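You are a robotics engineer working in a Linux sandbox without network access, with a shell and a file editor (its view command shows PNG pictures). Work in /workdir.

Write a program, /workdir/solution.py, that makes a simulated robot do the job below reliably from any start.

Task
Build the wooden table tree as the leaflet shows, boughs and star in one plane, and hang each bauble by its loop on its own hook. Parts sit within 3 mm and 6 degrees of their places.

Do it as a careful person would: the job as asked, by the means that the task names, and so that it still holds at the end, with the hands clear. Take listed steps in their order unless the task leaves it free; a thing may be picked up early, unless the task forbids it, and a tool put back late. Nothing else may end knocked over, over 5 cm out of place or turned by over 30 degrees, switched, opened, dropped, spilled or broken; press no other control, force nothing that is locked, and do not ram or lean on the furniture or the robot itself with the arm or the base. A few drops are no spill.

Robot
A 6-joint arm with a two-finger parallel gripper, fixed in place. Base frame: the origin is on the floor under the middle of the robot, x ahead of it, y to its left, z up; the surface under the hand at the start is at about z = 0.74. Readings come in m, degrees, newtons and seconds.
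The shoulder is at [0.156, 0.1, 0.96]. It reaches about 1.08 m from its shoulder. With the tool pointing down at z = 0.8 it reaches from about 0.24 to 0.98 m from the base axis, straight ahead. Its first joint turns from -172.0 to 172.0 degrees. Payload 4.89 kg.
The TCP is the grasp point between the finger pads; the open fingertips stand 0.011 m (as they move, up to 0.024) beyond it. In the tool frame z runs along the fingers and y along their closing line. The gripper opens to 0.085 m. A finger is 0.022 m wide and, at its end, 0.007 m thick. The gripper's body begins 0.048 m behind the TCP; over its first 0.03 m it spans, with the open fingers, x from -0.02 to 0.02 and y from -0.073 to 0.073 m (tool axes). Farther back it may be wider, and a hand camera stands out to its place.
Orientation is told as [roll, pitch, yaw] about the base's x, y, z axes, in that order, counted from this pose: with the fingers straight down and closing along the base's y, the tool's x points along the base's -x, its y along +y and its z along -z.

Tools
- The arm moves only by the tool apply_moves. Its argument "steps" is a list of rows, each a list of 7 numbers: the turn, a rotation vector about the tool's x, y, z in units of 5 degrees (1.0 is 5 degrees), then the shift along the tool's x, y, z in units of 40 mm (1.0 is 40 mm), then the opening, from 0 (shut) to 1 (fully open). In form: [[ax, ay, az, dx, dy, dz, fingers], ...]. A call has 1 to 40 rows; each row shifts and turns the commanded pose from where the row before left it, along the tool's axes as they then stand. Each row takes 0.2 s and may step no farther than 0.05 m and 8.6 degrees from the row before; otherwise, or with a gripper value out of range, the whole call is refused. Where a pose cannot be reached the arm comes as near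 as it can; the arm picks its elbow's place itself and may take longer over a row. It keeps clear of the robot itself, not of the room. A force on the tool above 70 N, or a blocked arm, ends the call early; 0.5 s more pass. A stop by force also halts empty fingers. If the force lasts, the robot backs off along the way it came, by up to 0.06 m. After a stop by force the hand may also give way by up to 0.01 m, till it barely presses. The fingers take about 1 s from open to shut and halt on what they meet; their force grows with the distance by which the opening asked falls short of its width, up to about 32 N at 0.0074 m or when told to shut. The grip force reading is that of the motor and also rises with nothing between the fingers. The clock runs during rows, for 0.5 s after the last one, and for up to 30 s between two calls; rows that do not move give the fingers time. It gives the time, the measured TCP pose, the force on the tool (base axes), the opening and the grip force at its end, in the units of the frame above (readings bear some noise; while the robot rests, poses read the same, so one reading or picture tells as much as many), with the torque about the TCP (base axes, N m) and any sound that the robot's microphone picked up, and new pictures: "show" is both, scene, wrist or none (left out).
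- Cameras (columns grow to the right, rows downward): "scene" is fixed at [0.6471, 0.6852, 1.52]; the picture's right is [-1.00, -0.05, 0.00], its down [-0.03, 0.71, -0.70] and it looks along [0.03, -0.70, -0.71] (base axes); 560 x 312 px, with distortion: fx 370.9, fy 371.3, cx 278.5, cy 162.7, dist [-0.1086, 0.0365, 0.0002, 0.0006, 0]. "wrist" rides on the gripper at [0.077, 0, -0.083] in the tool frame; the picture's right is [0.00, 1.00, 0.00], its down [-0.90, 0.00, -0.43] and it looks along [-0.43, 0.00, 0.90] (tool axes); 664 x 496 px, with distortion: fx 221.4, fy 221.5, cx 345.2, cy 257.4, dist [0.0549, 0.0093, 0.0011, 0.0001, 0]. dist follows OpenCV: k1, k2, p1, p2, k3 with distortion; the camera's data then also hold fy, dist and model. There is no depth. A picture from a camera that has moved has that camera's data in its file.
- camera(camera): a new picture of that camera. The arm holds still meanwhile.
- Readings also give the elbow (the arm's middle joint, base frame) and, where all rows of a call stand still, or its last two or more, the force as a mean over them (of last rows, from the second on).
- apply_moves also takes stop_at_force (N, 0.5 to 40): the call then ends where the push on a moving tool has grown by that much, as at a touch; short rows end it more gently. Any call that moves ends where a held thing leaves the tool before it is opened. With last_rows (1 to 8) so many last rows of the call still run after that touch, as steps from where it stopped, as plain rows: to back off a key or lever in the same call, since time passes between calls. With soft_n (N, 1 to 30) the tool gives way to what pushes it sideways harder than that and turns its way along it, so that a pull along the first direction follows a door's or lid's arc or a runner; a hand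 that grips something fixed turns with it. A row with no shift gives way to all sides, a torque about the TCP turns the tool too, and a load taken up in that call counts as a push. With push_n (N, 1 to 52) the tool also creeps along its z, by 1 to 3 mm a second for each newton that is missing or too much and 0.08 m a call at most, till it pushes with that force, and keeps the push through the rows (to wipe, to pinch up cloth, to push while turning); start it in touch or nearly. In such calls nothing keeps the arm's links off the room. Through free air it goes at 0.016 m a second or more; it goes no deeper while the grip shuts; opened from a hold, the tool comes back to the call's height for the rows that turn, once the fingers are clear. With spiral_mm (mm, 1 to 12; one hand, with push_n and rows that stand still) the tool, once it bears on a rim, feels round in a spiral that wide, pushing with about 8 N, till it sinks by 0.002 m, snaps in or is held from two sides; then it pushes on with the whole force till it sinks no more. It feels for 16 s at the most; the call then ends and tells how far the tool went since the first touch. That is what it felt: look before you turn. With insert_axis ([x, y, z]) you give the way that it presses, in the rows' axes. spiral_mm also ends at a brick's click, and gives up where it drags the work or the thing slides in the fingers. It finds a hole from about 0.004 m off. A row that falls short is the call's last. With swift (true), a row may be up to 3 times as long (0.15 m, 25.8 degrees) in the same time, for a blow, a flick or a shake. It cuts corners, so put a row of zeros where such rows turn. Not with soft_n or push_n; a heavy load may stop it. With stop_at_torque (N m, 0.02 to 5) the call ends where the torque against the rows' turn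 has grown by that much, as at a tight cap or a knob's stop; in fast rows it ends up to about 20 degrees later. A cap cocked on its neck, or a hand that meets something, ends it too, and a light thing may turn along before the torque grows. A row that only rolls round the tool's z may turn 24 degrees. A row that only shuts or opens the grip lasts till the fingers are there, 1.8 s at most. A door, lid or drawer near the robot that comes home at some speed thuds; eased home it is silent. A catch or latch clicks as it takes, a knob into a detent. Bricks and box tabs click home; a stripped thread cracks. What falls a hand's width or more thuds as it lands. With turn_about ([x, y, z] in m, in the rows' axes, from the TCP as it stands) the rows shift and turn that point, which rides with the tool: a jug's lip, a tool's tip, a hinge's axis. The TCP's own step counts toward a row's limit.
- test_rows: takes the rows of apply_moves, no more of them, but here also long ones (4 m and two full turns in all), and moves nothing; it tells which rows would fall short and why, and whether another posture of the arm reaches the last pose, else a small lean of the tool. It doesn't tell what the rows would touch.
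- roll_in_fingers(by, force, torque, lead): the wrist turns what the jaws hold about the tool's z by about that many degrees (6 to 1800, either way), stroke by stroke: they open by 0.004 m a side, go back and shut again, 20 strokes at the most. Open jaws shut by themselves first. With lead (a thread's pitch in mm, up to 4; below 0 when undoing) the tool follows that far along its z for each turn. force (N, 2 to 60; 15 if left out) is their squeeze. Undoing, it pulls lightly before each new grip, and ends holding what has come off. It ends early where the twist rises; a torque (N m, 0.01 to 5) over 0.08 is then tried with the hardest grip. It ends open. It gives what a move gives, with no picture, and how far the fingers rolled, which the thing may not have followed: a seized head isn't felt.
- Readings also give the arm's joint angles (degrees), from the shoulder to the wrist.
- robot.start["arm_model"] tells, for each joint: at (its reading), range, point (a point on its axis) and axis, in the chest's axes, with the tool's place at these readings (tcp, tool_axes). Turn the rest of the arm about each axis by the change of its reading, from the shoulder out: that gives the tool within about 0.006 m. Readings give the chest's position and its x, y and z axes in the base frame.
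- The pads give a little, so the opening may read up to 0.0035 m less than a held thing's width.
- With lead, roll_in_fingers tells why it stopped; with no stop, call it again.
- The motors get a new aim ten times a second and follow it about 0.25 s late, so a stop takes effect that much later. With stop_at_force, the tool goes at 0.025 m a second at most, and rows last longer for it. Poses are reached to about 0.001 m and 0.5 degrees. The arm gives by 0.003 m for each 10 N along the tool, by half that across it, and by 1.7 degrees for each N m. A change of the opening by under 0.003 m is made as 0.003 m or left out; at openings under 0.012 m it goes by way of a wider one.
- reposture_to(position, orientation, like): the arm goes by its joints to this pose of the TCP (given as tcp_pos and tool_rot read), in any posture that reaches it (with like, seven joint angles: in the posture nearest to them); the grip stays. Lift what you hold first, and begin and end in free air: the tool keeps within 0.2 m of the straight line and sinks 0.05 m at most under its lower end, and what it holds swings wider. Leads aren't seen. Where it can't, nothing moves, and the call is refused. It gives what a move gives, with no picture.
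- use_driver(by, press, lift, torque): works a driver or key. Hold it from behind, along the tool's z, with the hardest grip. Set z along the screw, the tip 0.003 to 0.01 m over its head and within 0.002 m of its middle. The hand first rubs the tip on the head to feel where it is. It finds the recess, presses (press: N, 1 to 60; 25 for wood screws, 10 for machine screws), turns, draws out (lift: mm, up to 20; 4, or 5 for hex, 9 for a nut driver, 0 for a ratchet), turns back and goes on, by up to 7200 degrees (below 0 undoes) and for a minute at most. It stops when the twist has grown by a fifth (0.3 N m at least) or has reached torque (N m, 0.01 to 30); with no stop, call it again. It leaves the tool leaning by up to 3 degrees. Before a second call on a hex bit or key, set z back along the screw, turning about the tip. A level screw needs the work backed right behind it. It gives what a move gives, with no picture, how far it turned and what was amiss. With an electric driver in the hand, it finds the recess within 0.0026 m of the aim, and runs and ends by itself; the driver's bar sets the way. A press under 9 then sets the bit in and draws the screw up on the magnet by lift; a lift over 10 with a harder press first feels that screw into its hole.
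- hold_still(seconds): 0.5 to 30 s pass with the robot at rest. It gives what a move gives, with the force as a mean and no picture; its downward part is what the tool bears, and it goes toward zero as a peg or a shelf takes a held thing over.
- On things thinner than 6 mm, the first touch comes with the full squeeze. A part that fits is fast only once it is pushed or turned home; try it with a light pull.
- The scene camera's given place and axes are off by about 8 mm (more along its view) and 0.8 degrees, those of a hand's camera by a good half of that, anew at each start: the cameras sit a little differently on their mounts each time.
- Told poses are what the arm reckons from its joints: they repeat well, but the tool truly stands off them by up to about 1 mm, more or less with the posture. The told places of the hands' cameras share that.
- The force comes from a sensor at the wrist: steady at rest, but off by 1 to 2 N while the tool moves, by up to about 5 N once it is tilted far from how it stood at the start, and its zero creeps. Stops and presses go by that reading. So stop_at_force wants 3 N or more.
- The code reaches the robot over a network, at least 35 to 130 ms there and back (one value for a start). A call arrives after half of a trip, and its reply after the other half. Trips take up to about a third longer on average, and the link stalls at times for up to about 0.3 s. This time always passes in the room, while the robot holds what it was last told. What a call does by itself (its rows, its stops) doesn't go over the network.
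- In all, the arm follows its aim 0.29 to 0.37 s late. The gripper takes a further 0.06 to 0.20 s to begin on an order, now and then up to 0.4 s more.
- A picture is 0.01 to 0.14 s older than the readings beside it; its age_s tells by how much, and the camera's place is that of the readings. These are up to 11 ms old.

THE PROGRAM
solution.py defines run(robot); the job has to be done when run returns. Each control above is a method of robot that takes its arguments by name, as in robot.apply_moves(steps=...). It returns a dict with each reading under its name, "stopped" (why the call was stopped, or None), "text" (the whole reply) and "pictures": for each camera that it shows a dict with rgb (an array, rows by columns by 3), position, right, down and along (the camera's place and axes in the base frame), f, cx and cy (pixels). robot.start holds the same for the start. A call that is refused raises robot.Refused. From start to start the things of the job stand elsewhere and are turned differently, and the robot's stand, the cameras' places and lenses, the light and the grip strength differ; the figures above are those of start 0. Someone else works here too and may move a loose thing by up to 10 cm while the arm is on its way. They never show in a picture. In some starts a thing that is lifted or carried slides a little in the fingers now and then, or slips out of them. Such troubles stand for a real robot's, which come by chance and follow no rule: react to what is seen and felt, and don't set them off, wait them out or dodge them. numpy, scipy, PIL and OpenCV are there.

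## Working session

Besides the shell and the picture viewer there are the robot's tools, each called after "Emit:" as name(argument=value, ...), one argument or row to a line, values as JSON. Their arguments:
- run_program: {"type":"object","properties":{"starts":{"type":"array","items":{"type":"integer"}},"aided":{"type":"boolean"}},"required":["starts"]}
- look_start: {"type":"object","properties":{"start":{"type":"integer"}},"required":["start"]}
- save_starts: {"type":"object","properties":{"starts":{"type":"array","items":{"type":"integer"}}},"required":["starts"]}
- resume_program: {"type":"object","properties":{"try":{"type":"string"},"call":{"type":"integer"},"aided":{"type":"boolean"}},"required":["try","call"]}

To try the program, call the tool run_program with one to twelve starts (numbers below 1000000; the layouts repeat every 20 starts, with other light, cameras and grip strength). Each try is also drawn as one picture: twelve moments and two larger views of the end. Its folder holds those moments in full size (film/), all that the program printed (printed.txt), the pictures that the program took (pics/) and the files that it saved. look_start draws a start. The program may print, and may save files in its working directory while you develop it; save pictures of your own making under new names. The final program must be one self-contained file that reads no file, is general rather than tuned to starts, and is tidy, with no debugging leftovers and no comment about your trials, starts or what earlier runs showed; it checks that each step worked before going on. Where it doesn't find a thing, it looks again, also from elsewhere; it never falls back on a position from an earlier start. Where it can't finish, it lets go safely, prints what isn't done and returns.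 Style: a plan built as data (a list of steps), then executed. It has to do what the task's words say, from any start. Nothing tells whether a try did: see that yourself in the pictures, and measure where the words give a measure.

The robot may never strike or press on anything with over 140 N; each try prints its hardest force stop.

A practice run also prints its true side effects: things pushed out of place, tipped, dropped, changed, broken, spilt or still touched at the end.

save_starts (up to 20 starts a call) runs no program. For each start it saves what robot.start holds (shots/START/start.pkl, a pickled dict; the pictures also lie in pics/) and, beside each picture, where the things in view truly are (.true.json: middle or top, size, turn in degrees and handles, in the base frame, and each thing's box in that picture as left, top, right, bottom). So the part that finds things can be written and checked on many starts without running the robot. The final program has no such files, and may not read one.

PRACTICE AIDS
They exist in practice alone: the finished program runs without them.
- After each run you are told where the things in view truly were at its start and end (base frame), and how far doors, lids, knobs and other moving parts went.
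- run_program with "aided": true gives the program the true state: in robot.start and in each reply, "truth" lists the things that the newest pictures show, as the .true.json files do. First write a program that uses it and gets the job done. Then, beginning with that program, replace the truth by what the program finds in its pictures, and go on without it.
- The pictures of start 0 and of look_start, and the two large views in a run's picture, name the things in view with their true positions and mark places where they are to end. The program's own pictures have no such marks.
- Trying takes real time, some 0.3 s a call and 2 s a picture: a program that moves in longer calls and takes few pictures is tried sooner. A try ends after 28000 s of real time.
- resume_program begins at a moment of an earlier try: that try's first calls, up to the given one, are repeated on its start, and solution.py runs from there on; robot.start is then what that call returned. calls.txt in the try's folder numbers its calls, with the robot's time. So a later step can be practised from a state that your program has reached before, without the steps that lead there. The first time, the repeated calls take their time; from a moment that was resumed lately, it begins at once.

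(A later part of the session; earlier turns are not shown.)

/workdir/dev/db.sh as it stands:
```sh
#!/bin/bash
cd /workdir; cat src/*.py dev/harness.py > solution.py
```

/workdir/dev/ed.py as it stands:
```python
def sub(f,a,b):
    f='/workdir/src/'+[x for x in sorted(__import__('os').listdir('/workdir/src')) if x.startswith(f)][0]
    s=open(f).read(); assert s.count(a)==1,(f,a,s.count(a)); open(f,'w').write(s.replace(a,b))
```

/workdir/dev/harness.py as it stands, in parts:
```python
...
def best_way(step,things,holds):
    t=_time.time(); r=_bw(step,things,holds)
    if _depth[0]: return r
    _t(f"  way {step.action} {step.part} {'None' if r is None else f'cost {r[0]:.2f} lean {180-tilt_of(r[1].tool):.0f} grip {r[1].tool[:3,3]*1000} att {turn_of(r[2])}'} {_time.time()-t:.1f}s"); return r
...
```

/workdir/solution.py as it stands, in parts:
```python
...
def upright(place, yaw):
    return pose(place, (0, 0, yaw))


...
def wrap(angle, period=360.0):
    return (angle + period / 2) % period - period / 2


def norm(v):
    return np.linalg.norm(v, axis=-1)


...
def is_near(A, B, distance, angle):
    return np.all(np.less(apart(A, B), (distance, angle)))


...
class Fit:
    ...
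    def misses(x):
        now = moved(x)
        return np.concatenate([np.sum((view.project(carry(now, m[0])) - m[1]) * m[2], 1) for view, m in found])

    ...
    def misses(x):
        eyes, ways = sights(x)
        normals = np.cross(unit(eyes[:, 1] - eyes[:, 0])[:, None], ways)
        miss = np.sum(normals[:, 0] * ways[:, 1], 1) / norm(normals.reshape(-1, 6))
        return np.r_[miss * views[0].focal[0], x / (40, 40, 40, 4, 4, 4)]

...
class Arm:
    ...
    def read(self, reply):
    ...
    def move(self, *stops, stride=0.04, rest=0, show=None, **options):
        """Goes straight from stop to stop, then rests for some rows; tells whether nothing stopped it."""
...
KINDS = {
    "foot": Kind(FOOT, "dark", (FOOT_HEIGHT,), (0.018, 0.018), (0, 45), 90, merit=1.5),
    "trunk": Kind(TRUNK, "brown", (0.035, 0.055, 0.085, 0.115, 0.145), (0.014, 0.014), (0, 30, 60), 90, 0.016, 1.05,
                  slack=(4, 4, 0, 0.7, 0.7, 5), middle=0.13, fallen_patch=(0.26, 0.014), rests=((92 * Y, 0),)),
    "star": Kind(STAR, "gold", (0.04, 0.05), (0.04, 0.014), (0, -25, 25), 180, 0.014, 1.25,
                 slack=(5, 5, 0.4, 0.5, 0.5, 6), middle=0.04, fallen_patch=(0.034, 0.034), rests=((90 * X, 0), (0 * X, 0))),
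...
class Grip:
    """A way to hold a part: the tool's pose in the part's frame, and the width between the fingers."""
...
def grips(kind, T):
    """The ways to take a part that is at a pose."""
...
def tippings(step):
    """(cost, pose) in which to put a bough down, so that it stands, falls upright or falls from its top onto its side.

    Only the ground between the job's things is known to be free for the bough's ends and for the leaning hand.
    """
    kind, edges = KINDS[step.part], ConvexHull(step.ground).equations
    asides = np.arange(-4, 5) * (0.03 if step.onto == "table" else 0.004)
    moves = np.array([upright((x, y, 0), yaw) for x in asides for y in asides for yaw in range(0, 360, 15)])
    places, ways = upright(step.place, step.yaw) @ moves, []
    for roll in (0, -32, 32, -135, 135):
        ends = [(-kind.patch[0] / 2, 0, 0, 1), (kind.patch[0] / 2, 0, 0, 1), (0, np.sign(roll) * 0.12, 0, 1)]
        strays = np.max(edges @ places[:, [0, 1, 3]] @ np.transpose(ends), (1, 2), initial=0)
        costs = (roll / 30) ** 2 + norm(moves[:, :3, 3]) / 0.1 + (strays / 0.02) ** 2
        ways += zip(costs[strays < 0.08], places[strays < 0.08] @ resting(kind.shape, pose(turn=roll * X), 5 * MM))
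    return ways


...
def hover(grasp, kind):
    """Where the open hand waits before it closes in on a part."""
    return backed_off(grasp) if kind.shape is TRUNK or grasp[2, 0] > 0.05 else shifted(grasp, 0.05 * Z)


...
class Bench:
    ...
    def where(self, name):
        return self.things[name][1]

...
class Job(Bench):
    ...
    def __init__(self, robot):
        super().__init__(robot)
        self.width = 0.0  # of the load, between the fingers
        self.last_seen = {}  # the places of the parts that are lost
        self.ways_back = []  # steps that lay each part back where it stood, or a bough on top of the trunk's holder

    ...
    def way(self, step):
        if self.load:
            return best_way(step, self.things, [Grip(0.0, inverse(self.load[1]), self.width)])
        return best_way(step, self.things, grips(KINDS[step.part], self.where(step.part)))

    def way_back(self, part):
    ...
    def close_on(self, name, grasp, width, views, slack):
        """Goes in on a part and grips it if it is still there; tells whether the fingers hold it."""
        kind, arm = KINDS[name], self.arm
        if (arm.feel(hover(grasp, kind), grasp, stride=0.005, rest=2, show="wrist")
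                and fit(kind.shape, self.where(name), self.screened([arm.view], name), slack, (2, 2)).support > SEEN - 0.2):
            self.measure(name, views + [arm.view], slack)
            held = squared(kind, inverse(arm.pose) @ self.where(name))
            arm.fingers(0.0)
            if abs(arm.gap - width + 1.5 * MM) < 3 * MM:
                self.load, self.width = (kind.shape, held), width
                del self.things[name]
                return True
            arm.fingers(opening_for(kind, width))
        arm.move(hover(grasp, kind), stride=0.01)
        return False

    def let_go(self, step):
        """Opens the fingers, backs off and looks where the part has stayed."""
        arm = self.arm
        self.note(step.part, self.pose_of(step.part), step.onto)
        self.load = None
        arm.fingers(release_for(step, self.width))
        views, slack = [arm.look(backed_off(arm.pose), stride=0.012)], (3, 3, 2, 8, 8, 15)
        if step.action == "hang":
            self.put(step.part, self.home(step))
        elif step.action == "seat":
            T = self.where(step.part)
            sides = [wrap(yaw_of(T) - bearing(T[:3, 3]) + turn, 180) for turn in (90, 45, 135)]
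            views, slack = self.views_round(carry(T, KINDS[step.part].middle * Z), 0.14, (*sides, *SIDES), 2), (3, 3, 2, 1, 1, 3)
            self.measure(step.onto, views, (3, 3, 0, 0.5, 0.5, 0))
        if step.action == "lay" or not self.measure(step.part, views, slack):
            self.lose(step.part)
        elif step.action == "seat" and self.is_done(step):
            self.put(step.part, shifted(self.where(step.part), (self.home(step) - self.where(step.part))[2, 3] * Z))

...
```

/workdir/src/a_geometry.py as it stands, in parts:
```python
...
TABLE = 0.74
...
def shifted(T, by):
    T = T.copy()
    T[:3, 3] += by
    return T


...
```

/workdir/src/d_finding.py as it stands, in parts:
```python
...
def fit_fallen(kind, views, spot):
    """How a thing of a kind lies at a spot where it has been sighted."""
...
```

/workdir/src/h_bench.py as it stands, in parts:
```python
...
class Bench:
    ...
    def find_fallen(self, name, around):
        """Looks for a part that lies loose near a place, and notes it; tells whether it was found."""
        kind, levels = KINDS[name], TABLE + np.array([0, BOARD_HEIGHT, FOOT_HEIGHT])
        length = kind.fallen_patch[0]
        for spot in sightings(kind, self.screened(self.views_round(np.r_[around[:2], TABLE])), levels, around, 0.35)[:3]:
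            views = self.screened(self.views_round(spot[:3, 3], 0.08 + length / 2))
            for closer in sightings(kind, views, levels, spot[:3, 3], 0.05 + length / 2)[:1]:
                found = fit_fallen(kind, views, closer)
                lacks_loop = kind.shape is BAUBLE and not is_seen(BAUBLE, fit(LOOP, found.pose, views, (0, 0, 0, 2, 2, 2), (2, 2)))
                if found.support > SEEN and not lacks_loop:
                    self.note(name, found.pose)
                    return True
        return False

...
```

```bash
cd /workdir; python3 - <<'E'
exec(open('dev/ed.py').read())
sub('g_','''    moves = np.array([upright((x, y, 0), yaw) for x in asides for y in asides for yaw in range(0, 360, 15)])
    places, ways = upright(step.place, step.yaw) @ moves, []
''','''    moves = list(itertools.product(asides, asides, range(0, 360, 15)))
    places = upright(step.place, step.yaw) @ np.array([upright((x, y, 0), yaw) for x, y, yaw in moves])
    changes = np.array([math.hypot(x, y) / 0.1 + abs(wrap(yaw, 180)) / 90 if step.onto == "table" else 1 + math.hypot(x, y) / 0.03
                        for x, y, yaw in moves])
    ways = []
''')
sub('g_','(roll / 30) ** 2 + norm(moves[:, :3, 3]) / 0.1 + (strays','(roll / 30) ** 2 + changes + (strays')
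sub('i_','''        return best_way(step, self.things, grips(KINDS[step.part], self.where(step.part)))
''','''        T = self.where(step.part)
        holds = [Grip(hold.cost + 2 * sum(is_near(T @ hold.tool, miss, 0.015, 18) for miss in self.misses), hold.tool, hold.width)
                 for hold in grips(KINDS[step.part], T)]
        return best_way(step, self.things, holds)
''')
sub('i_','''        self.ways_back = [] ''','''        self.misses = []  # the tool poses at which the fingers have failed to get hold of a part
        self.ways_back = [] ''')
sub('i_','''        arm.move(hover(grasp, kind), stride=0.01)
        return False
''','''        self.misses.append(grasp)
        arm.move(hover(grasp, kind), stride=0.01)
        return False
''')
E
cat src/*.py dev/harness.py dev/inject2.py > solution.py; python3 -c "import solution" ; rm -f trace.txt
```

```text
(no output)
```

Emit:
run_program(
  starts=[106,110,111,112,113,116,118,119],
  aided=true,
)

```text
start 106: the program ran to its end; ended at 739 s after 216 calls; force stops 0; side effects: none; picture: runs/033_start106/film.png
truly, at the start (base frame, m): round tree foot middle [0.629, -0.082, 0.758], turned -87.0 degrees; stepped tree trunk middle [0.852, 0.022, 0.878], turned -142.0 degrees; tree star middle [0.487, -0.27, 0.802], turned -144.0 degrees; long fir bough middle [0.843, 0.248, 0.757], turned -41.0 degrees; looped red bauble middle [0.408, -0.109, 0.785], turned -144.0 degrees; looped red bauble middle [0.359, -0.144, 0.785], turned -144.0 degrees; medium fir bough middle [0.752, 0.176, 0.757], turned 124.0 degrees; looped silver bauble middle [0.441, -0.155, 0.785], turned -144.0 degrees; looped silver bauble middle [0.392, -0.19, 0.785], turned -144.0 degrees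; short fir bough middle [0.692, 0.15, 0.757], turned -44.0 degrees; looped blue bauble middle [0.474, -0.2, 0.785], turned -144.0 degrees; looped blue bauble middle [0.425, -0.235, 0.785], turned -144.0 degrees; dimpled bauble board middle [0.434, -0.196, 0.753], turned -144.0 degrees; tree leaflet middle [0.781, -0.294, 0.873], turned -135.0 degrees; trunk holder block middle [0.852, 0.022, 0.755], turned -142.0 degrees
truly, at the end (base frame, m): round tree foot middle [0.629, -0.082, 0.758], turned -87.0 degrees; stepped tree trunk middle [0.629, -0.082, 0.879], turned 92.0 degrees; tree star middle [0.487, -0.27, 0.802], turned -144.0 degrees; long fir bough middle [0.629, -0.082, 0.845], turned 2.0 degrees; looped red bauble middle [0.408, -0.109, 0.785], turned -144.0 degrees; looped red bauble middle [0.359, -0.144, 0.785], turned -144.0 degrees; medium fir bough middle [0.629, -0.082, 0.909], turned 2.0 degrees; looped silver bauble middle [0.441, -0.155, 0.785], turned -144.0 degrees; looped silver bauble middle [0.392, -0.19, 0.785], turned -144.0 degrees; short fir bough middle [0.629, -0.082, 0.973], turned 2.0 degrees; looped blue bauble middle [0.474, -0.2, 0.785], turned -144.0 degrees; looped blue bauble middle [0.425, -0.235, 0.785], turned -144.0 degrees; tree leaflet middle [0.781, -0.294, 0.873], turned -135.0 degrees; dimpled bauble board middle [0.434, -0.196, 0.753], turned -144.0 degrees; trunk holder block middle [0.852, 0.022, 0.755], turned -142.0 degrees
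Setback: the trunk has slipped.
(dropped long bough [([0.804, 0.219, 0.757], -51.0, 0)] )
Setback: the held thing left the tool.
(dropped medium bough [([0.833, 0.271, 0.752], 133.0, 90)] )
Setback: the held thing left the tool.
(dropped short bough [([0.61, 0.103, 0.757], -48.0, 0)] )
Setback: the held thing left the tool.
The tree is built and its baubles hang.

start 110: the program ran to its end; ended at 451 s after 148 calls; force stops 0; side effects: none; picture: runs/033_start110/film.png
truly, at the start (base frame, m): round tree foot middle [0.554, -0.127, 0.758], turned -51.0 degrees; stepped tree trunk middle [0.899, -0.095, 0.878], turned -107.0 degrees; tree star middle [0.453, -0.309, 0.802], turned -135.0 degrees; long fir bough middle [0.965, 0.092, 0.757], turned -46.0 degrees; looped red bauble middle [0.349, -0.163, 0.785], turned -135.0 degrees; looped red bauble middle [0.306, -0.205, 0.785], turned -135.0 degrees; medium fir bough middle [0.782, 0.117, 0.757], turned 164.0 degrees; looped silver bauble middle [0.388, -0.202, 0.785], turned -135.0 degrees; looped silver bauble middle [0.346, -0.245, 0.785], turned -135.0 degrees; short fir bough middle [0.715, 0.008, 0.757], turned -36.0 degrees; looped blue bauble middle [0.428, -0.242, 0.785], turned -135.0 degrees; looped blue bauble middle [0.386, -0.284, 0.785], turned -135.0 degrees; dimpled bauble board middle [0.388, -0.244, 0.753], turned -135.0 degrees; tree leaflet middle [0.737, -0.366, 0.873], turned -139.0 degrees
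truly, at the end (base frame, m): round tree foot middle [0.554, -0.126, 0.758], turned -51.0 degrees; stepped tree trunk middle [0.554, -0.126, 0.879], turned -141.0 degrees; tree star middle [0.453, -0.309, 0.802], turned -135.0 degrees; long fir bough middle [0.553, -0.127, 0.845], turned -51.0 degrees; looped red bauble middle [0.349, -0.163, 0.785], turned -135.0 degrees; looped red bauble middle [0.306, -0.205, 0.785], turned -135.0 degrees; medium fir bough middle [0.554, -0.127, 0.909], turned 129.0 degrees; looped silver bauble middle [0.388, -0.202, 0.785], turned -135.0 degrees; looped silver bauble middle [0.346, -0.245, 0.785], turned -135.0 degrees; short fir bough middle [0.554, -0.127, 0.973], turned 128.0 degrees; looped blue bauble middle [0.428, -0.242, 0.785], turned -135.0 degrees; looped blue bauble middle [0.386, -0.284, 0.785], turned -135.0 degrees; dimpled bauble board middle [0.388, -0.244, 0.753], turned -135.0 degrees; tree leaflet middle [0.737, -0.366, 0.873], turned -139.0 degrees
(dropped long bough [([0.933, 0.069, 0.757], -50.0, 0)] )
Setback: the held thing left the tool.
(dropped medium bough [([0.763, 0.081, 0.757], 166.0, 0)] )
Setback: the held thing left the tool.
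(dropped short bough [([0.696, -0.023, 0.757], -44.0, 0)] )
Setback: the held thing left the tool.
The tree is built and its baubles hang.

start 111: the program ran to its end; ended at 359 s after 76 calls; force stops 0; side effects: none; picture: runs/033_start111/film.png
truly, at the start (base frame, m): round tree foot middle [0.653, -0.209, 0.758], turned 177.0 degrees; stepped tree trunk middle [0.888, -0.113, 0.878], turned -172.0 degrees; tree star middle [0.526, -0.384, 0.802], turned -137.0 degrees; long fir bough middle [0.942, 0.04, 0.757], turned -55.0 degrees; looped red bauble middle [0.428, -0.234, 0.785], turned -137.0 degrees; looped red bauble middle [0.384, -0.275, 0.785], turned -137.0 degrees; medium fir bough middle [0.761, 0.076, 0.757], turned -45.0 degrees; looped silver bauble middle [0.466, -0.275, 0.785], turned -137.0 degrees; looped silver bauble middle [0.422, -0.316, 0.785], turned -137.0 degrees; short fir bough middle [0.696, 0.013, 0.757], turned 168.0 degrees; looped blue bauble middle [0.504, -0.316, 0.785], turned -137.0 degrees; looped blue bauble middle [0.46, -0.357, 0.785], turned -137.0 degrees; dimpled bauble board middle [0.463, -0.317, 0.753], turned -137.0 degrees
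truly, at the end (base frame, m): round tree foot middle [0.654, -0.209, 0.758], turned 177.0 degrees; stepped tree trunk middle [0.653, -0.209, 0.879], turned 178.0 degrees; tree star middle [0.526, -0.384, 0.802], turned -137.0 degrees; long fir bough middle [0.922, 0.048, 0.757], turned -40.0 degrees; looped red bauble middle [0.428, -0.234, 0.785], turned -137.0 degrees; looped red bauble middle [0.384, -0.275, 0.785], turned -137.0 degrees; medium fir bough middle [0.761, 0.076, 0.757], turned -45.0 degrees; looped silver bauble middle [0.466, -0.275, 0.785], turned -137.0 degrees; looped silver bauble middle [0.422, -0.316, 0.785], turned -137.0 degrees; short fir bough middle [0.696, 0.013, 0.757], turned 168.0 degrees; looped blue bauble middle [0.504, -0.316, 0.785], turned -137.0 degrees; looped blue bauble middle [0.46, -0.357, 0.785], turned -137.0 degrees; trunk holder block middle [0.887, -0.114, 0.755], turned -172.0 degrees; capless gold bauble middle [0.957, 0.262, 0.782], turned -135.0 degrees; capless gold bauble middle [1.001, 0.218, 0.782], turned -135.0 degrees; capless gold bauble middle [0.913, 0.305, 0.782], turned -135.0 degrees
(dropped long bough [([0.922, 0.048, 0.757], -40.0, 180)] )
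Setback: the held thing left the tool.
The long bough is nowhere to be seen.
Not done: long bough, medium bough, short bough

start 112: the program ran to its end; ended at 642 s after 181 calls; force stops 0; side effects: none; picture: runs/033_start112/film.png
truly, at the start (base frame, m): round tree foot middle [0.652, -0.094, 0.758], turned -167.0 degrees; stepped tree trunk middle [0.952, -0.072, 0.878], turned -163.0 degrees; tree star middle [0.582, -0.316, 0.802], turned -119.0 degrees; long fir bough middle [0.898, 0.167, 0.757], turned -30.0 degrees; looped red bauble middle [0.442, -0.204, 0.785], turned -119.0 degrees; looped red bauble middle [0.413, -0.256, 0.785], turned -119.0 degrees; medium fir bough middle [0.863, 0.092, 0.757], turned -45.0 degrees; looped silver bauble middle [0.491, -0.231, 0.785], turned -119.0 degrees; looped silver bauble middle [0.461, -0.284, 0.785], turned -119.0 degrees; short fir bough middle [0.722, 0.078, 0.757], turned -37.0 degrees; looped blue bauble middle [0.54, -0.259, 0.785], turned -119.0 degrees; looped blue bauble middle [0.51, -0.311, 0.785], turned -119.0 degrees; dimpled bauble board middle [0.501, -0.272, 0.753], turned -119.0 degrees; tree leaflet middle [0.799, -0.362, 0.873], turned -131.0 degrees
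truly, at the end (base frame, m): round tree foot middle [0.652, -0.094, 0.758], turned -167.0 degrees; stepped tree trunk middle [0.652, -0.094, 0.879], turned -168.0 degrees; tree star middle [0.582, -0.316, 0.802], turned -119.0 degrees; long fir bough middle [0.652, -0.094, 0.845], turned 11.0 degrees; looped red bauble middle [0.442, -0.204, 0.785], turned -119.0 degrees; looped red bauble middle [0.413, -0.256, 0.785], turned -119.0 degrees; medium fir bough middle [0.652, -0.094, 0.909], turned 11.0 degrees; looped silver bauble middle [0.491, -0.231, 0.785], turned -119.0 degrees; looped silver bauble middle [0.461, -0.284, 0.785], turned -119.0 degrees; short fir bough middle [0.652, -0.094, 0.973], turned -169.0 degrees; looped blue bauble middle [0.54, -0.259, 0.785], turned -119.0 degrees; looped blue bauble middle [0.51, -0.311, 0.785], turned -119.0 degrees; tree leaflet middle [0.799, -0.362, 0.873], turned -131.0 degrees; dimpled bauble board middle [0.501, -0.272, 0.753], turned -119.0 degrees
(dropped long bough [([0.883, 0.148, 0.757], -30.0, 0)] )
Setback: the held thing left the tool.
(dropped medium bough [([0.82, 0.054, 0.752], -44.0, 90)] )
Setback: the held thing left the tool.
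(dropped short bough [([0.712, 0.068, 0.752], -65.0, 90)] )
Setback: the held thing left the tool.
The tree is built and its baubles hang.

start 113: the program ran to its end; ended at 230 s after 65 calls; force stops 0; side effects: none; picture: runs/033_start113/film.png
truly, at the start (base frame, m): round tree foot middle [0.273, -0.504, 0.758], turned -162.0 degrees; stepped tree trunk middle [0.474, -0.698, 0.878], turned -168.0 degrees; tree star middle [0.054, -0.553, 0.802], turned 180.0 degrees; long fir bough middle [0.576, -0.542, 0.757], turned 97.0 degrees; looped red bauble middle [0.084, -0.376, 0.785], turned 180.0 degrees; looped red bauble middle [0.024, -0.376, 0.785], turned 180.0 degrees; medium fir bough middle [0.506, -0.512, 0.757], turned -95.0 degrees; looped silver bauble middle [0.084, -0.432, 0.785], turned 180.0 degrees; looped silver bauble middle [0.024, -0.432, 0.785], turned 180.0 degrees; short fir bough middle [0.424, -0.469, 0.757], turned -102.0 degrees; looped blue bauble middle [0.084, -0.488, 0.785], turned 180.0 degrees; looped blue bauble middle [0.024, -0.488, 0.785], turned 180.0 degrees
truly, at the end (base frame, m): round tree foot middle [0.273, -0.504, 0.758], turned -162.0 degrees; stepped tree trunk middle [0.272, -0.504, 0.879], turned -162.0 degrees; tree star middle [0.054, -0.553, 0.802], turned 180.0 degrees; long fir bough middle [0.406, -0.745, 0.757], turned 105.0 degrees; looped red bauble middle [0.084, -0.376, 0.785], turned 180.0 degrees; looped red bauble middle [0.024, -0.376, 0.785], turned 180.0 degrees; medium fir bough middle [0.505, -0.512, 0.757], turned -96.0 degrees; looped silver bauble middle [0.084, -0.432, 0.785], turned 180.0 degrees; looped silver bauble middle [0.024, -0.432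, 0.785], turned 180.0 degrees; short fir bough middle [0.424, -0.469, 0.757], turned -102.0 degrees; looped blue bauble middle [0.084, -0.488, 0.785], turned 180.0 degrees; looped blue bauble middle [0.024, -0.488, 0.785], turned 180.0 degrees; tree leaflet middle [0.166, -0.782, 0.873], turned 177.0 degrees; trunk holder block middle [0.474, -0.698, 0.755], turned -168.0 degrees; pen pot middle [0.647, -0.835, 0.789], turned 180.0 degrees
(dropped long bough [([0.592, -0.547, 0.752], 95.0, 90)] )
Setback: the held thing left the tool.
Setback: stopped in row 24: the held thing left the tool; the commanded pose is now the measured one.
Setback: the long bough cannot be reached.
Setback: the long bough cannot be reached.
Setback: the long bough cannot be reached.
Setback: the long bough cannot be reached.
Setback: the long bough cannot be reached.
Setback: the long bough cannot be reached.
Not done: long bough, medium bough, short bough

start 116: the program ran to its end; ended at 939 s after 252 calls; force stops 0; side effects: none; picture: runs/033_start116/film.png
truly, at the start (base frame, m): round tree foot middle [0.657, -0.024, 0.758], turned 145.0 degrees; stepped tree trunk middle [0.876, 0.039, 0.878], turned -141.0 degrees; tree star middle [0.548, -0.283, 0.802], turned -157.0 degrees; long fir bough middle [0.999, 0.208, 0.757], turned 136.0 degrees; looped red bauble middle [0.505, -0.109, 0.785], turned -157.0 degrees; looped red bauble middle [0.45, -0.133, 0.785], turned -157.0 degrees; medium fir bough middle [0.875, 0.204, 0.757], turned -43.0 degrees; looped silver bauble middle [0.527, -0.16, 0.785], turned -157.0 degrees; looped silver bauble middle [0.472, -0.184, 0.785], turned -157.0 degrees; short fir bough middle [0.726, 0.144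, 0.757], turned -39.0 degrees; looped blue bauble middle [0.55, -0.212, 0.785], turned -157.0 degrees; looped blue bauble middle [0.495, -0.236, 0.785], turned -157.0 degrees
truly, at the end (base frame, m): round tree foot middle [0.656, -0.024, 0.758], turned 143.0 degrees; stepped tree trunk middle [0.656, -0.024, 0.879], turned 144.0 degrees; tree star middle [0.548, -0.283, 0.802], turned -157.0 degrees; long fir bough middle [0.656, -0.024, 0.845], turned 54.0 degrees; looped red bauble middle [0.505, -0.109, 0.785], turned -157.0 degrees; looped red bauble middle [0.45, -0.133, 0.785], turned -157.0 degrees; medium fir bough middle [0.656, -0.025, 0.909], turned -126.0 degrees; looped silver bauble middle [0.527, -0.16, 0.785], turned -157.0 degrees; looped silver bauble middle [0.472, -0.184, 0.785], turned -157.0 degrees; short fir bough middle [0.657, -0.024, 0.973], turned -126.0 degrees; looped blue bauble middle [0.55, -0.212, 0.785], turned -157.0 degrees; looped blue bauble middle [0.495, -0.236, 0.785], turned -157.0 degrees; tree leaflet middle [0.832, -0.255, 0.873], turned -135.0 degrees; trunk holder block middle [0.876, 0.039, 0.755], turned -141.0 degrees; dimpled bauble board middle [0.511, -0.199, 0.753], turned -157.0 degrees
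(dropped long bough [([0.926, 0.122, 0.757], 157.0, 111)] )
Setback: the held thing left the tool.
Setback: the long bough is not where it was.
(dropped medium bough [([0.906, 0.24, 0.752], -38.0, 90)] )
Setback: the held thing left the tool.
(dropped short bough [([0.853, 0.237, 0.752], -35.0, 90)] )
Setback: the held thing left the tool.
The tree is built and its baubles hang.

start 118: the program ran to its end; ended at 154 s after 49 calls; force stops 0; side effects: none; picture: runs/033_start118/film.png
truly, at the start (base frame, m): round tree foot middle [0.602, -0.197, 0.758], turned -47.0 degrees; stepped tree trunk middle [0.772, -0.113, 0.878], turned -155.0 degrees; tree star middle [0.494, -0.421, 0.802], turned -135.0 degrees; long fir bough middle [0.877, 0.018, 0.757], turned -52.0 degrees; looped red bauble middle [0.389, -0.275, 0.785], turned -135.0 degrees; looped red bauble middle [0.347, -0.318, 0.785], turned -135.0 degrees; medium fir bough middle [0.751, 0.052, 0.757], turned -45.0 degrees; looped silver bauble middle [0.429, -0.315, 0.785], turned -135.0 degrees; looped silver bauble middle [0.386, -0.357, 0.785], turned -135.0 degrees; short fir bough middle [0.583, 0.028, 0.757], turned 99.0 degrees; looped blue bauble middle [0.468, -0.354, 0.785], turned -135.0 degrees; looped blue bauble middle [0.426, -0.397, 0.785], turned -135.0 degrees
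truly, at the end (base frame, m): round tree foot middle [0.602, -0.197, 0.758], turned -47.0 degrees; stepped tree trunk middle [0.602, -0.197, 0.879], turned 134.0 degrees; tree star middle [0.494, -0.421, 0.802], turned -135.0 degrees; long fir bough middle [0.793, -0.04, 0.752], turned -32.0 degrees; looped red bauble middle [0.389, -0.275, 0.785], turned -135.0 degrees; looped red bauble middle [0.347, -0.318, 0.785], turned -135.0 degrees; medium fir bough middle [0.752, 0.055, 0.757], turned -43.0 degrees; looped silver bauble middle [0.429, -0.315, 0.785], turned -135.0 degrees; looped silver bauble middle [0.386, -0.357, 0.785], turned -135.0 degrees; short fir bough middle [0.583, 0.028, 0.757], turned 99.0 degrees; looped blue bauble middle [0.468, -0.354, 0.785], turned -135.0 degrees; looped blue bauble middle [0.426, -0.397, 0.785], turned -135.0 degrees; trunk holder block middle [0.771, -0.115, 0.755], turned -154.0 degrees; stemmed pine cone middle [0.97, 0.178, 0.778], turned -135.0 degrees; pen pot middle [1.084, -0.097, 0.789], turned -135.0 degrees; tree leaflet middle [0.761, -0.397, 0.873], turned -135.0 degrees
(dropped long bough [([0.793, -0.04, 0.752], -32.0, 90)] )
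Setback: the held thing left the tool.
Setback: the long bough cannot be reached.
Setback: the long bough cannot be reached.
Setback: the long bough cannot be reached.
Setback: the long bough cannot be reached.
Setback: the long bough cannot be reached.
Setback: the long bough cannot be reached.
Setback: the long bough cannot be reached.
Not done: long bough, medium bough, short bough

start 119: the program ran to its end; ended at 562 s after 182 calls; force stops 0; side effects: none; picture: runs/033_start119/film.png
truly, at the start (base frame, m): round tree foot middle [0.541, -0.544, 0.758], turned 24.0 degrees; stepped tree trunk middle [0.746, -0.42, 0.878], turned -125.0 degrees; tree star middle [0.428, -0.724, 0.802], turned -134.0 degrees; long fir bough middle [0.869, -0.28, 0.757], turned -60.0 degrees; looped red bauble middle [0.322, -0.579, 0.785], turned -134.0 degrees; looped red bauble middle [0.28, -0.622, 0.785], turned -134.0 degrees; medium fir bough middle [0.769, -0.326, 0.757], turned -42.0 degrees; looped silver bauble middle [0.362, -0.618, 0.785], turned -134.0 degrees; looped silver bauble middle [0.32, -0.661, 0.785], turned -134.0 degrees; short fir bough middle [0.584, -0.323, 0.757], turned 172.0 degrees; looped blue bauble middle [0.402, -0.657, 0.785], turned -134.0 degrees; looped blue bauble middle [0.361, -0.7, 0.785], turned -134.0 degrees; trunk holder block middle [0.746, -0.42, 0.755], turned -125.0 degrees; dimpled bauble board middle [0.362, -0.66, 0.753], turned -134.0 degrees
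truly, at the end (base frame, m): round tree foot middle [0.541, -0.544, 0.758], turned 24.0 degrees; stepped tree trunk middle [0.541, -0.544, 0.879], turned -157.0 degrees; tree star middle [0.428, -0.724, 0.802], turned -134.0 degrees; long fir bough middle [0.541, -0.544, 0.845], turned -68.0 degrees; looped red bauble middle [0.322, -0.579, 0.785], turned -134.0 degrees; looped red bauble middle [0.28, -0.622, 0.785], turned -134.0 degrees; medium fir bough middle [0.541, -0.545, 0.909], turned 112.0 degrees; looped silver bauble middle [0.362, -0.618, 0.785], turned -134.0 degrees; looped silver bauble middle [0.32, -0.661, 0.785], turned -134.0 degrees; short fir bough middle [0.541, -0.544, 0.973], turned -67.0 degrees; looped blue bauble middle [0.402, -0.657, 0.785], turned -134.0 degrees; looped blue bauble middle [0.361, -0.7, 0.785], turned -134.0 degrees; tree leaflet middle [0.67, -0.739, 0.873], turned -136.0 degrees; dimpled bauble board middle [0.362, -0.66, 0.753], turned -134.0 degrees; trunk holder block middle [0.746, -0.42, 0.755], turned -125.0 degrees
(dropped long bough [([0.85, -0.334, 0.752], -58.0, 90)] )
Setback: the held thing left the tool.
(dropped medium bough [([0.724, -0.283, 0.757], 2.0, 0)] )
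Setback: the held thing left the tool.
(dropped short bough [([0.611, -0.337, 0.752], 144.0, 90)] )
Setback: the held thing left the tool.
The tree is built and its baubles hang.
```

```bash
cd /workdir; for s in 111 113 118; do echo "--- $s"; grep -n -A60 '@@ DROP long' runs/033_start$s/trace.txt | cut -c1-220 | head -70; done; grep -h '~~' runs/033*/trace.txt | head
```

```text
--- 111
79:@@ DROP long bough row 4 at [0.7596, -0.0321, 0.9822]
80-    #38 t=131.5 3r  [759.7 -32.  982. ] F[-1.4, -0.4, -0.5] gap 0.0341   
81-    #39 t=133.4 3r  [759.7 -32.  982. ] F[-1.3, -0.6, -0.6] gap 0.0   
82-    #40 t=134.4 1r {'show': 'both'} [759.7 -32.  982.1] F[-1.3, -0.2, -0.7] gap 0.0   
83-@@ now [([0.922, 0.048, 0.757], -40.0, 180)]
84-!! seat: the held thing left the tool
85-    #41 t=135.7 3r  [759.7 -32.  982.1] F[-1.2, -0.2, -0.5] gap 0.0   
86-== set_down long bough after #41
87-    #42 t=137.4 2r  [759.7 -32.  982.1] F[-1.3, -0.3, -0.6] gap 0.0444   
88-    #43 t=139.4 6r  [ 733.7  -16.5 1033.5] F[-1.2, -0.1, -1.2] gap 0.0444   
89-== seek long bough after #43
90-== find_fallen long bough after #43
91-    #44 t=141.1 5r {'show': 'wrist'} [ 755.6    3.7 1015.3] F[-1.3, -0.3, -0.1] gap 0.0444   
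92-    #45 t=143.7 9r {'show': 'wrist'} [ 724.7  -49.7 1014.7] F[-0.6, 0.4, -0.9] gap 0.0444   
93-    #46 t=146.2 9r {'show': 'wrist'} [ 747.  -107.9 1014.4] F[0.5, 0.6, -1.7] gap 0.0444   
94-  sightings ['[912.74  44.6  766.  ] yaw 138.00 up [0. 0.]', '[768.74  47.6  766.  ] yaw 138.00 up [0. 0.]', '[858.74  68.6  776.  ] yaw 120.00 up [0. 0.]'] 5.8s
95-    #47 t=151.7 14r {'show': 'wrist'} [888.5  71.2 960.3] F[-1.3, -0.3, -0.8] gap 0.0444   
96-    #48 t=154.2 9r {'show': 'wrist'} [877.   42.4 962.2] F[-0.3, 0.0, -1.2] gap 0.0444   
97-    #49 t=156.8 9r {'show': 'wrist'} [891.2  15.6 960.4] F[0.7, 0.4, -1.8] gap 0.0444   
98-  sightings ['[918.74  47.6  766.  ] yaw 138.00 up [0. 0.]', '[801.74  35.6  766.  ] yaw 138.00 up [0. 0.]', '[759.74  89.6  766.  ] yaw 42.00 up [0. 0.]'] 8.3s
99-  fit16 long bough v3 sup 0.45 moved [ 1.85 -1.26 -1.15] [-1.29 -0.   -1.57] -> [922.69  47.9  761.85] yaw -39.57 up [0.8  1.01]
100-    #50 t=178.1 15r {'show': 'wrist'} [743.9  74.2 961. ] F[-1.0, -0.2, -0.1] gap 0.0444   
101-    #51 t=180.7 9r {'show': 'wrist'} [732.9  44.9 962.2] F[-0.5, 0.0, -1.5] gap 0.0444   
102-    #52 t=183.2 9r {'show': 'wrist'} [748.1  18.5 960.5] F[0.6, 0.2, -1.0] gap 0.0444   
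103-  sightings ['[879.74  74.6  766.  ] yaw 144.00 up [0. 0.]', '[753.74  68.6  766.  ] yaw 132.00 up [0. 0.]', '[921.74  47.6  740.  ] yaw 132.00 up [0. 0.]'] 1.9s
104-  fit17 long bough v3 sup 0.47 moved [-0.9  -3.26 -0.55] [-2.41 -0.01  0.44] -> [922.    47.84 762.45] yaw 140.44 up [-1.53 -1.86]
105-    #53 t=203.6 15r {'show': 'wrist'} [833.6  94.1 971.1] F[-1.4, 0.1, -0.4] gap 0.0444   
106-    #54 t=206.2 9r {'show': 'wrist'} [822.7  66.3 971.4] F[-0.4, 0.0, -1.2] gap 0.0444   
107-    #55 t=208.7 9r {'show': 'wrist'} [838.4  38.7 970.6] F[0.6, 0.6, -1.5] gap 0.0444   
108-  sightings ['[915.74  47.6  766.  ] yaw 138.00 up [0. 0.]', '[786.74  44.6  766.  ] yaw 132.00 up [0. 0.]', '[741.74  92.6  776.  ] yaw 132.00 up [0. 0.]'] 1.7s
109-  fit18 long bough v3 sup 0.51 moved [-0.07 -0.57 -1.01] [ 3.2  -0.12 -1.6 ] -> [922.91  48.44 761.99] yaw -39.60 up [-2.09 -2.42]
110-== find_fallen long bough after #55
111-    #56 t=228.7 18r {'show': 'wrist'} [ 628.5 -139.6 1016.3] F[-1.2, 0.2, 0.3] gap 0.0444   
112-    #57 t=231.3 9r {'show': 'wrist'} [ 585.2 -184.3 1014.8] F[-0.5, 0.0, -0.8] gap 0.0444   
113-    #58 t=233.8 9r {'show': 'wrist'} [ 590.6 -246.1 1014.6] F[0.5, 0.6, -1.7] gap 0.0444   
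114-  sightings ['[904.15  44.37 766.  ] yaw 138.00 up [0. 0.]', '[943.15  65.37 740.  ] yaw 144.00 up [0. 0.]', '[733.15  50.37 766.  ] yaw 132.00 up [0. 0.]', '[937.15   5.37 766.  ] yaw 156.00 up [0. 0.]'] 2.1s
115-    #59 t=241.6 27r {'show': 'wrist'} [880.1  70.8 960.6] F[-0.9, -0.2, -0.2] gap 0.0444   
116-    #60 t=244.2 9r {'show': 'wrist'} [868.4  41.8 962. ] F[0.0, 0.4, -1.3] gap 0.0444   
117-    #61 t=246.7 9r {'show': 'wrist'} [882.5  15.8 960.4] F[0.9, 0.3, -1.6] gap 0.0444   
118-  sightings ['[916.15  47.37 766.  ] yaw 138.00 up [0. 0.]', '[793.15  41.37 766.  ] yaw 138.00 up [0. 0.]', '[745.15  86.37 776.  ] yaw 42.00 up [0. 0.]'] 4.3s
119-  fit19 long bough v3 sup 0.48 moved [-0.32 -1.26 -1.07] [-0.73  0.07 -1.59] -> [922.7   47.82 761.93] yaw -39.59 up [0.51 0.53]
120-    #62 t=267.6 15r {'show': 'wrist'} [917.8  91.5 935.9] F[-1.0, -0.3, -0.3] gap 0.0444   
121-    #63 t=270.1 9r {'show': 'wrist'} [907.7  62.7 935.1] F[-0.5, 0.3, -1.2] gap 0.0444   
122-    #64 t=272.7 9r {'show': 'wrist'} [922.1  36.7 935.1] F[0.8, 0.4, -1.6] gap 0.0444   
123-  sightings ['[919.15  47.37 766.  ] yaw 138.00 up [0. 0.]'] 3.7s
124-  fit20 long bough v3 sup 0.44 moved [1.84 1.95 5.66] [4.89 0.46 0.33] -> [918.28  45.4  790.82] yaw 137.65 up [ 3.75 -9.95]
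125-    #65 t=293.9 15r {'show': 'wrist'} [708.3  75.4 961.9] F[-0.6, -0.2, -0.2] gap 0.0444   
126-    #66 t=296.4 9r {'show': 'wrist'} [697.2  47.5 961.2] F[-0.5, 0.3, -1.2] gap 0.0444   
127-    #67 t=299.0 9r {'show': 'wrist'} [712.2  21.4 960.6] F[0.4, 0.1, -1.3] gap 0.0444   
128-  sightings ['[751.15  68.37 766.  ] yaw 132.00 up [0. 0.]', '[868.15  83.37 766.  ] yaw 144.00 up [0. 0.]', '[853.15 128.37 740.  ] yaw 126.00 up [0. 0.]'] 4.2s
129-  fit21 long bough v3 sup 0.34 moved [-0.15 -0.47 -3.39] [ 4.27  1.35 -0.88] -> [777.47  48.81 759.92] yaw 131.15 up [-4.32 11.19]
130-== find_fallen long bough after #67
131-    #68 t=318.1 15r {'show': 'wrist'} [ 891.7   93.6 1015.2] F[-1.1, -0.2, -0.4] gap 0.0444   
132-    #69 t=320.7 9r {'show': 'wrist'} [ 869.7   35.7 1015.1] F[-0.5, 0.3, -1.2] gap 0.0444   
133-    #70 t=323.3 9r {'show': 'wrist'} [ 897.5  -17.8 1014.8] F[0.5, -0.1, -1.3] gap 0.0444   
134-  sightings ['[918.97  46.51 766.  ] yaw 138.00 up [0. 0.]', '[780.97  52.51 766.  ] yaw 138.00 up [0. 0.]'] 2.1s
135-    #71 t=328.9 15r {'show': 'wrist'} [894.2  71.8 960.6] F[-1.3, -0.1, -0.2] gap 0.0444   
136-    #72 t=331.5 9r {'show': 'wrist'} [883.3  45.2 961.6] F[-0.2, 0.0, -1.1] gap 0.0444   
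137-    #73 t=334.0 9r {'show': 'wrist'} [897.9  17.2 960.3] F[0.8, 0.3, -1.6] gap 0.0444   
138-  sightings ['[918.97  46.51 766.  ] yaw 138.00 up [0. 0.]', '[774.97  73.51 766.  ] yaw 24.00 up [0. 0.]', '[804.97  31.51 766.  ] yaw 138.00 up [0. 0.]'] 2.0s
139-  fit22 long bough v3 sup 0.40 moved [ 0.75 -0.31  1.96] [ 1.45 -3.46  0.02] -> [912.68  43.88 794.65] yaw 133.97 up [  8.47 -10.35]
--- 113
77:@@ DROP long bough row 2 at [0.4675, -0.4864, 0.9565]
78-    #39 t=124.7 3r  [ 467.7 -486.4  956.4] F[0.8, -0.1, -0.9] gap 0.0339   
79-    #40 t=126.7 3r  [ 467.1 -485.4  956.7] F[0.6, -0.2, -0.7] gap 0.0   
80-    #41 t=127.7 1r {'show': 'both'} [ 467.2 -485.4  956.7] F[0.5, -0.1, -0.6] gap 0.0   
81-@@ now [([0.592, -0.547, 0.752], 95.0, 90)]
82-!! seat: the held thing left the tool
83-    #42 t=129.2 3r  [ 467.2 -485.4  956.7] F[0.9, -0.4, -0.7] gap 0.0   
84-== set_down long bough after #42
85-    #43 t=131.0 2r  [ 467.2 -485.4  956.8] F[0.6, -0.3, -0.7] gap 0.0445   
86-    #44 t=133.0 6r  [ 462.7 -456.1 1008.7] F[0.4, -0.5, -0.8] gap 0.0445   
87-== seek long bough after #44
88-== find_fallen long bough after #44
89-    #45 t=134.9 5r {'show': 'wrist'} [ 489.4 -457.  1014.9] F[0.8, -0.8, -1.2] gap 0.0445   
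90-    #46 t=137.5 9r {'show': 'wrist'} [ 429.4 -471.9 1014.3] F[0.1, -0.4, -0.1] gap 0.0445   
91-    #47 t=140.2 9r {'show': 'wrist'} [ 401.3 -525.7 1014.9] F[-0.2, 0.2, 0.9] gap 0.0445   
92-  sightings ['[ 601.31 -548.91  740.  ] yaw 96.00 up [0. 0.]', '[ 496.31 -494.91  766.  ] yaw 84.00 up [0. 0.]', '[ 568.31 -533.91  776.  ] yaw 96.00 up [0. 0.]', '[ 406.31 -509.91  766.  ] yaw 72.00 up [0. 0.]'] 5.0s
93-    #48 t=146.4 17r {'show': 'wrist'} [ 604.5 -513.3  934.9] F[0.3, -0.5, -1.1] gap 0.0445   
94-    #49 t=149.1 9r {'show': 'wrist'} [ 576.1 -523.7  935.6] F[0.1, -0.2, -0.3] gap 0.0445   
95-    #50 t=152.1 11r {'show': 'wrist'} [ 565.5 -551.7  935.1] F[0.0, 0.5, 0.7] gap 0.0445   
96-  sightings ['[ 598.31 -548.91  740.  ] yaw 96.00 up [0. 0.]', '[ 508.31 -506.91  766.  ] yaw 78.00 up [0. 0.]', '[ 439.31 -389.91  766.  ] yaw 90.00 up [0. 0.]', '[ 439.31 -500.91  766.  ] yaw 78.00 up [0. 0.]'] 2.8s
97-  fit13 long bough v3 sup 0.87 moved [0.59 1.02 2.17] [-0.47 -1.59  0.19] -> [ 608.81 -545.18  752.87] yaw -85.58 up [-57.12  -4.41]
98-  way seat long bough None 1.3s
99-  way lay long bough cost 20.65 lean 90 grip [ 0.1  27.72 17.23] att [ 95.49 107.55  44.55] 42.6s
100-  way lay long bough cost 3.72 lean 90 grip [ 0.1  27.72 17.23] att [  19.26  -33.36 -116.34] 1.3s
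101-== take long bough after #50
102-  way lay long bough cost 3.72 lean 90 grip [ 0.1  27.72 17.23] att [  19.26  -33.36 -116.34] 1.4s
103-    #51 t=186.8 23r {'show': 'wrist'} [ 636.9 -542.2  830.6] F[-1.0, -0.2, -0.4] gap 0.0542   
104-    #52 t=188.4 4r {'show': 'wrist'} [ 592.5 -546.9  830.2] F[0.1, -0.3, -0.5] gap 0.0542   
105-  fit14 long bough v2 sup 0.84 moved [ 0.29  0.48 -0.2 ] [ 0.79  0.01 -0.42] -> [ 609.04 -545.45  753.34] yaw -85.58 up [-57.12  -4.42]
106-    #53 t=192.5 15r {'stop_at_force': 3.5, 'show': 'wrist'} [ 591.4 -547.   782. ] F[-0.3, -0.1, 0.4] gap 0.0542   
107-  fit15 long bough v1 sup 0.93 moved [ 0.01  0.   -0.06] [0.32 0.06 0.1 ] -> [ 609.1  -545.46  753.35] yaw -85.51 up [-57.12  -4.48]
108-  fit16 long bough v3 sup 0.85 moved [-0.05 -0.17  0.06] [-0.27  0.06  0.16] -> [ 608.97 -545.4   753.17] yaw -85.52 up [-57.12  -4.47]
109-    #54 t=194.8 2r  [ 591.3 -547.   782. ] F[-0.1, 0.2, 0.8] gap 0.0339   
110-    #55 t=196.8 6r  [ 591.2 -546.6  831.8] F[0.0, 0.0, -0.5] gap 0.0339   
111-== lay long bough after #55
112-  way lay long bough cost 3.71 lean 90 grip [ 0.18 28.85 17.  ] att [  19.26  -33.36 -116.34] 0.1s
113-    #56 t=203.2 32r {'show': 'wrist'} [ 478.  -622.9  959.5] F[2.0, -0.3, -1.9] gap 0.0 stopped in row 24: the held thing left the tool; the commanded pose is now the measured one  
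114-!! lay: stopped in row 24: the held thing left the tool; the commanded pose is now the measured one
115-    #57 t=204.6 3r  [ 477.9 -622.9  959.5] F[1.3, -0.8, -2.2] gap 0.0   
116-== set_down long bough after #57
117-    #58 t=206.6 2r  [ 477.9 -622.9  959.4] F[1.7, -0.4, -2.1] gap 0.0538   
118-    #59 t=208.6 6r  [ 494.9 -575.6  991.8] F[1.1, -1.2, -2.3] gap 0.0538   
119-== seek long bough after #59
120-== find_fallen long bough after #59
121-    #60 t=214.0 23r {'show': 'wrist'} [ 493.9 -567.4 1015.4] F[0.4, -0.4, -0.7] gap 0.0538   
122-    #61 t=216.7 9r {'show': 'wrist'} [ 432.5 -574.9 1015.4] F[0.9, -0.1, -0.4] gap 0.0538   
123-    #62 t=219.3 9r {'show': 'wrist'} [ 400.3 -628.1 1014.5] F[-0.1, 0.0, 0.9] gap 0.0538   
124-  sightings ['[ 407.47 -740.87  740.  ] yaw 108.00 up [0. 0.]', '[ 428.47 -824.87  740.  ] yaw 102.00 up [0. 0.]', '[ 494.47 -548.87  766.  ] yaw 90.00 up [0. 0.]', '[ 491.47 -482.87  776.  ] yaw 84.00 up [0. 0.]'] 1
125-    #63 t=224.9 16r {'show': 'wrist'} [ 422.9 -708.3  934.8] F[0.5, -0.2, -1.0] gap 0.0538   
126-    #64 t=227.5 9r {'show': 'wrist'} [ 391.6 -708.6  935. ] F[0.6, -0.4, -0.3] gap 0.0538   
127-    #65 t=230.2 9r {'show': 'wrist'} [ 348.5 -725.1  989.2] F[-0.4, -0.1, 0.5] gap 0.0538   
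128-  sightings ['[ 407.47 -743.87  740.  ] yaw 108.00 up [0. 0.]', '[ 428.47 -824.87  740.  ] yaw 102.00 up [0. 0.]', '[ 386.47 -581.87  740.  ] yaw 90.00 up [0. 0.]'] 1.3s
129-  fit17 long bough v3 sup 0.87 moved [-0.26  0.4   0.89] [-0.36 -0.03  0.99] -> [ 406.14 -744.91  740.89] yaw -75.01 up [0.34 0.11]
130-  way seat long bough None 4.7s
131-  way lay long bough None 9.1s
132-  way lay long bough None 11.0s
133-== take long bough after #65
134-  way lay long bough None 4.3s
135-!! take: the long bough cannot be reached
136-  way seat long bough None 1.9s
137-  way lay long bough None 4.6s
--- 118
76:@@ DROP long bough row 5 at [0.681, -0.0754, 1.0112]
77-    #38 t=127.5 3r  [ 681.3  -75.3 1011.2] F[0.9, 0.0, 0.9] gap 0.0338   
78-    #39 t=129.8 3r  [ 681.3  -75.3 1011.2] F[1.2, -0.2, 0.5] gap 0.0   
79-    #40 t=130.7 1r {'show': 'both'} [ 681.3  -75.3 1011.2] F[1.6, -0.3, 0.6] gap 0.0   
80-@@ now [([0.793, -0.04, 0.752], -32.0, 90)]
81-!! seat: the held thing left the tool
82-    #41 t=132.1 3r  [ 681.3  -75.3 1011.2] F[1.0, -0.4, 0.6] gap 0.0   
83-== set_down long bough after #41
84-    #42 t=134.1 2r  [ 681.3  -75.3 1011.2] F[1.0, 0.1, 0.5] gap 0.0445   
85-    #43 t=136.0 6r  [ 661.5  -53.1 1063. ] F[1.0, 0.5, 0.1] gap 0.0445   
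86-== seek long bough after #43
87-== find_fallen long bough after #43
88-    #44 t=137.5 4r {'show': 'wrist'} [ 673.3  -45.7 1014.8] F[1.0, 0.2, 0.0] gap 0.0445   
89-    #45 t=140.1 9r {'show': 'wrist'} [ 639.4  -96.1 1015.7] F[0.4, 0.4, 0.9] gap 0.0445   
90-    #46 t=142.7 9r {'show': 'wrist'} [ 654.8 -156.5 1014.7] F[-0.9, 0.2, 0.3] gap 0.0445   
91-  sightings ['[801.68 -35.24 740.  ] yaw 150.00 up [0. 0.]', '[708.68  66.76 766.  ] yaw 144.00 up [0. 0.]', '[768.68   3.76 766.  ] yaw 114.00 up [0. 0.]', '[588.68 -32.24 766.  ] yaw 96.00 up [0. 0.]'] 3.9s
92-    #47 t=148.5 17r {'show': 'wrist'} [779.9  -6.2 933.9] F[1.0, -0.4, 0.3] gap 0.0445   
93-    #48 t=151.1 9r {'show': 'wrist'} [766.5 -33.9 935.1] F[-0.2, 0.1, 0.7] gap 0.0445   
94-    #49 t=153.7 9r {'show': 'wrist'} [777.3 -61.5 935.5] F[-0.5, 1.1, 0.7] gap 0.0445   
95-  sightings ['[801.68 -38.24 740.  ] yaw 150.00 up [0. 0.]', '[717.68  66.76 766.  ] yaw 144.00 up [0. 0.]', '[765.68   0.76 776.  ] yaw 126.00 up [0. 0.]', '[705.68 123.76 740.  ] yaw 90.00 up [0. 0.]'] 2.0s
96-  fit13 long bough v3 sup 0.88 moved [4.21 1.07 0.06] [-0.02  2.48 -5.2 ] -> [802.08 -26.23 753.34] yaw -31.52 up [-29.95 -48.84]
97-  way seat long bough None 0.4s
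98-  way lay long bough None 0.6s
99-  way lay long bough None 1.1s
100-== take long bough after #49
101-  way lay long bough None 0.9s
102-!! take: the long bough cannot be reached
103-  way seat long bough None 0.6s
104-  way lay long bough None 0.8s
105-  way lay long bough None 0.9s
106-== take long bough after #49
107-  way lay long bough None 1.0s
108-!! take: the long bough cannot be reached
109-  way seat long bough None 0.4s
110-  way lay long bough None 0.9s
111-  way lay long bough None 1.1s
112-== take long bough after #49
113-  way lay long bough None 0.8s
114-!! take: the long bough cannot be reached
115-  way seat long bough None 0.3s
116-  way lay long bough None 0.8s
117-  way lay long bough None 1.2s
118-== take long bough after #49
119-  way lay long bough None 0.9s
120-!! take: the long bough cannot be reached
121-  way seat long bough None 0.4s
122-  way lay long bough None 1.3s
123-  way lay long bough None 1.6s
124-== take long bough after #49
125-  way lay long bough None 1.6s
126-!! take: the long bough cannot be reached
127-  way seat long bough None 0.6s
128-  way lay long bough None 0.9s
129-  way lay long bough None 1.3s
130-== take long bough after #49
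131-  way lay long bough None 1.6s
132-!! take: the long bough cannot be reached
133-  way seat long bough None 1.3s
134-  way lay long bough None 0.9s
135-  way lay long bough None 1.7s
136-== take long bough after #49
```

```bash
cd /workdir; python3 - <<'E'
exec(open('dev/ed.py').read())
sub('h_','''                found = fit_fallen(kind, views, closer)
''','''                found = max((fit_fallen(kind, views, shifted(closer, -down * Z)) for down in {0, closer[2, 3] - TABLE}),
                            key=lambda one: one.support)
''')
E
bash dev/db.sh; python3 -c "import solution" ; rm -f trace.txt
```

```text
(no output)
```

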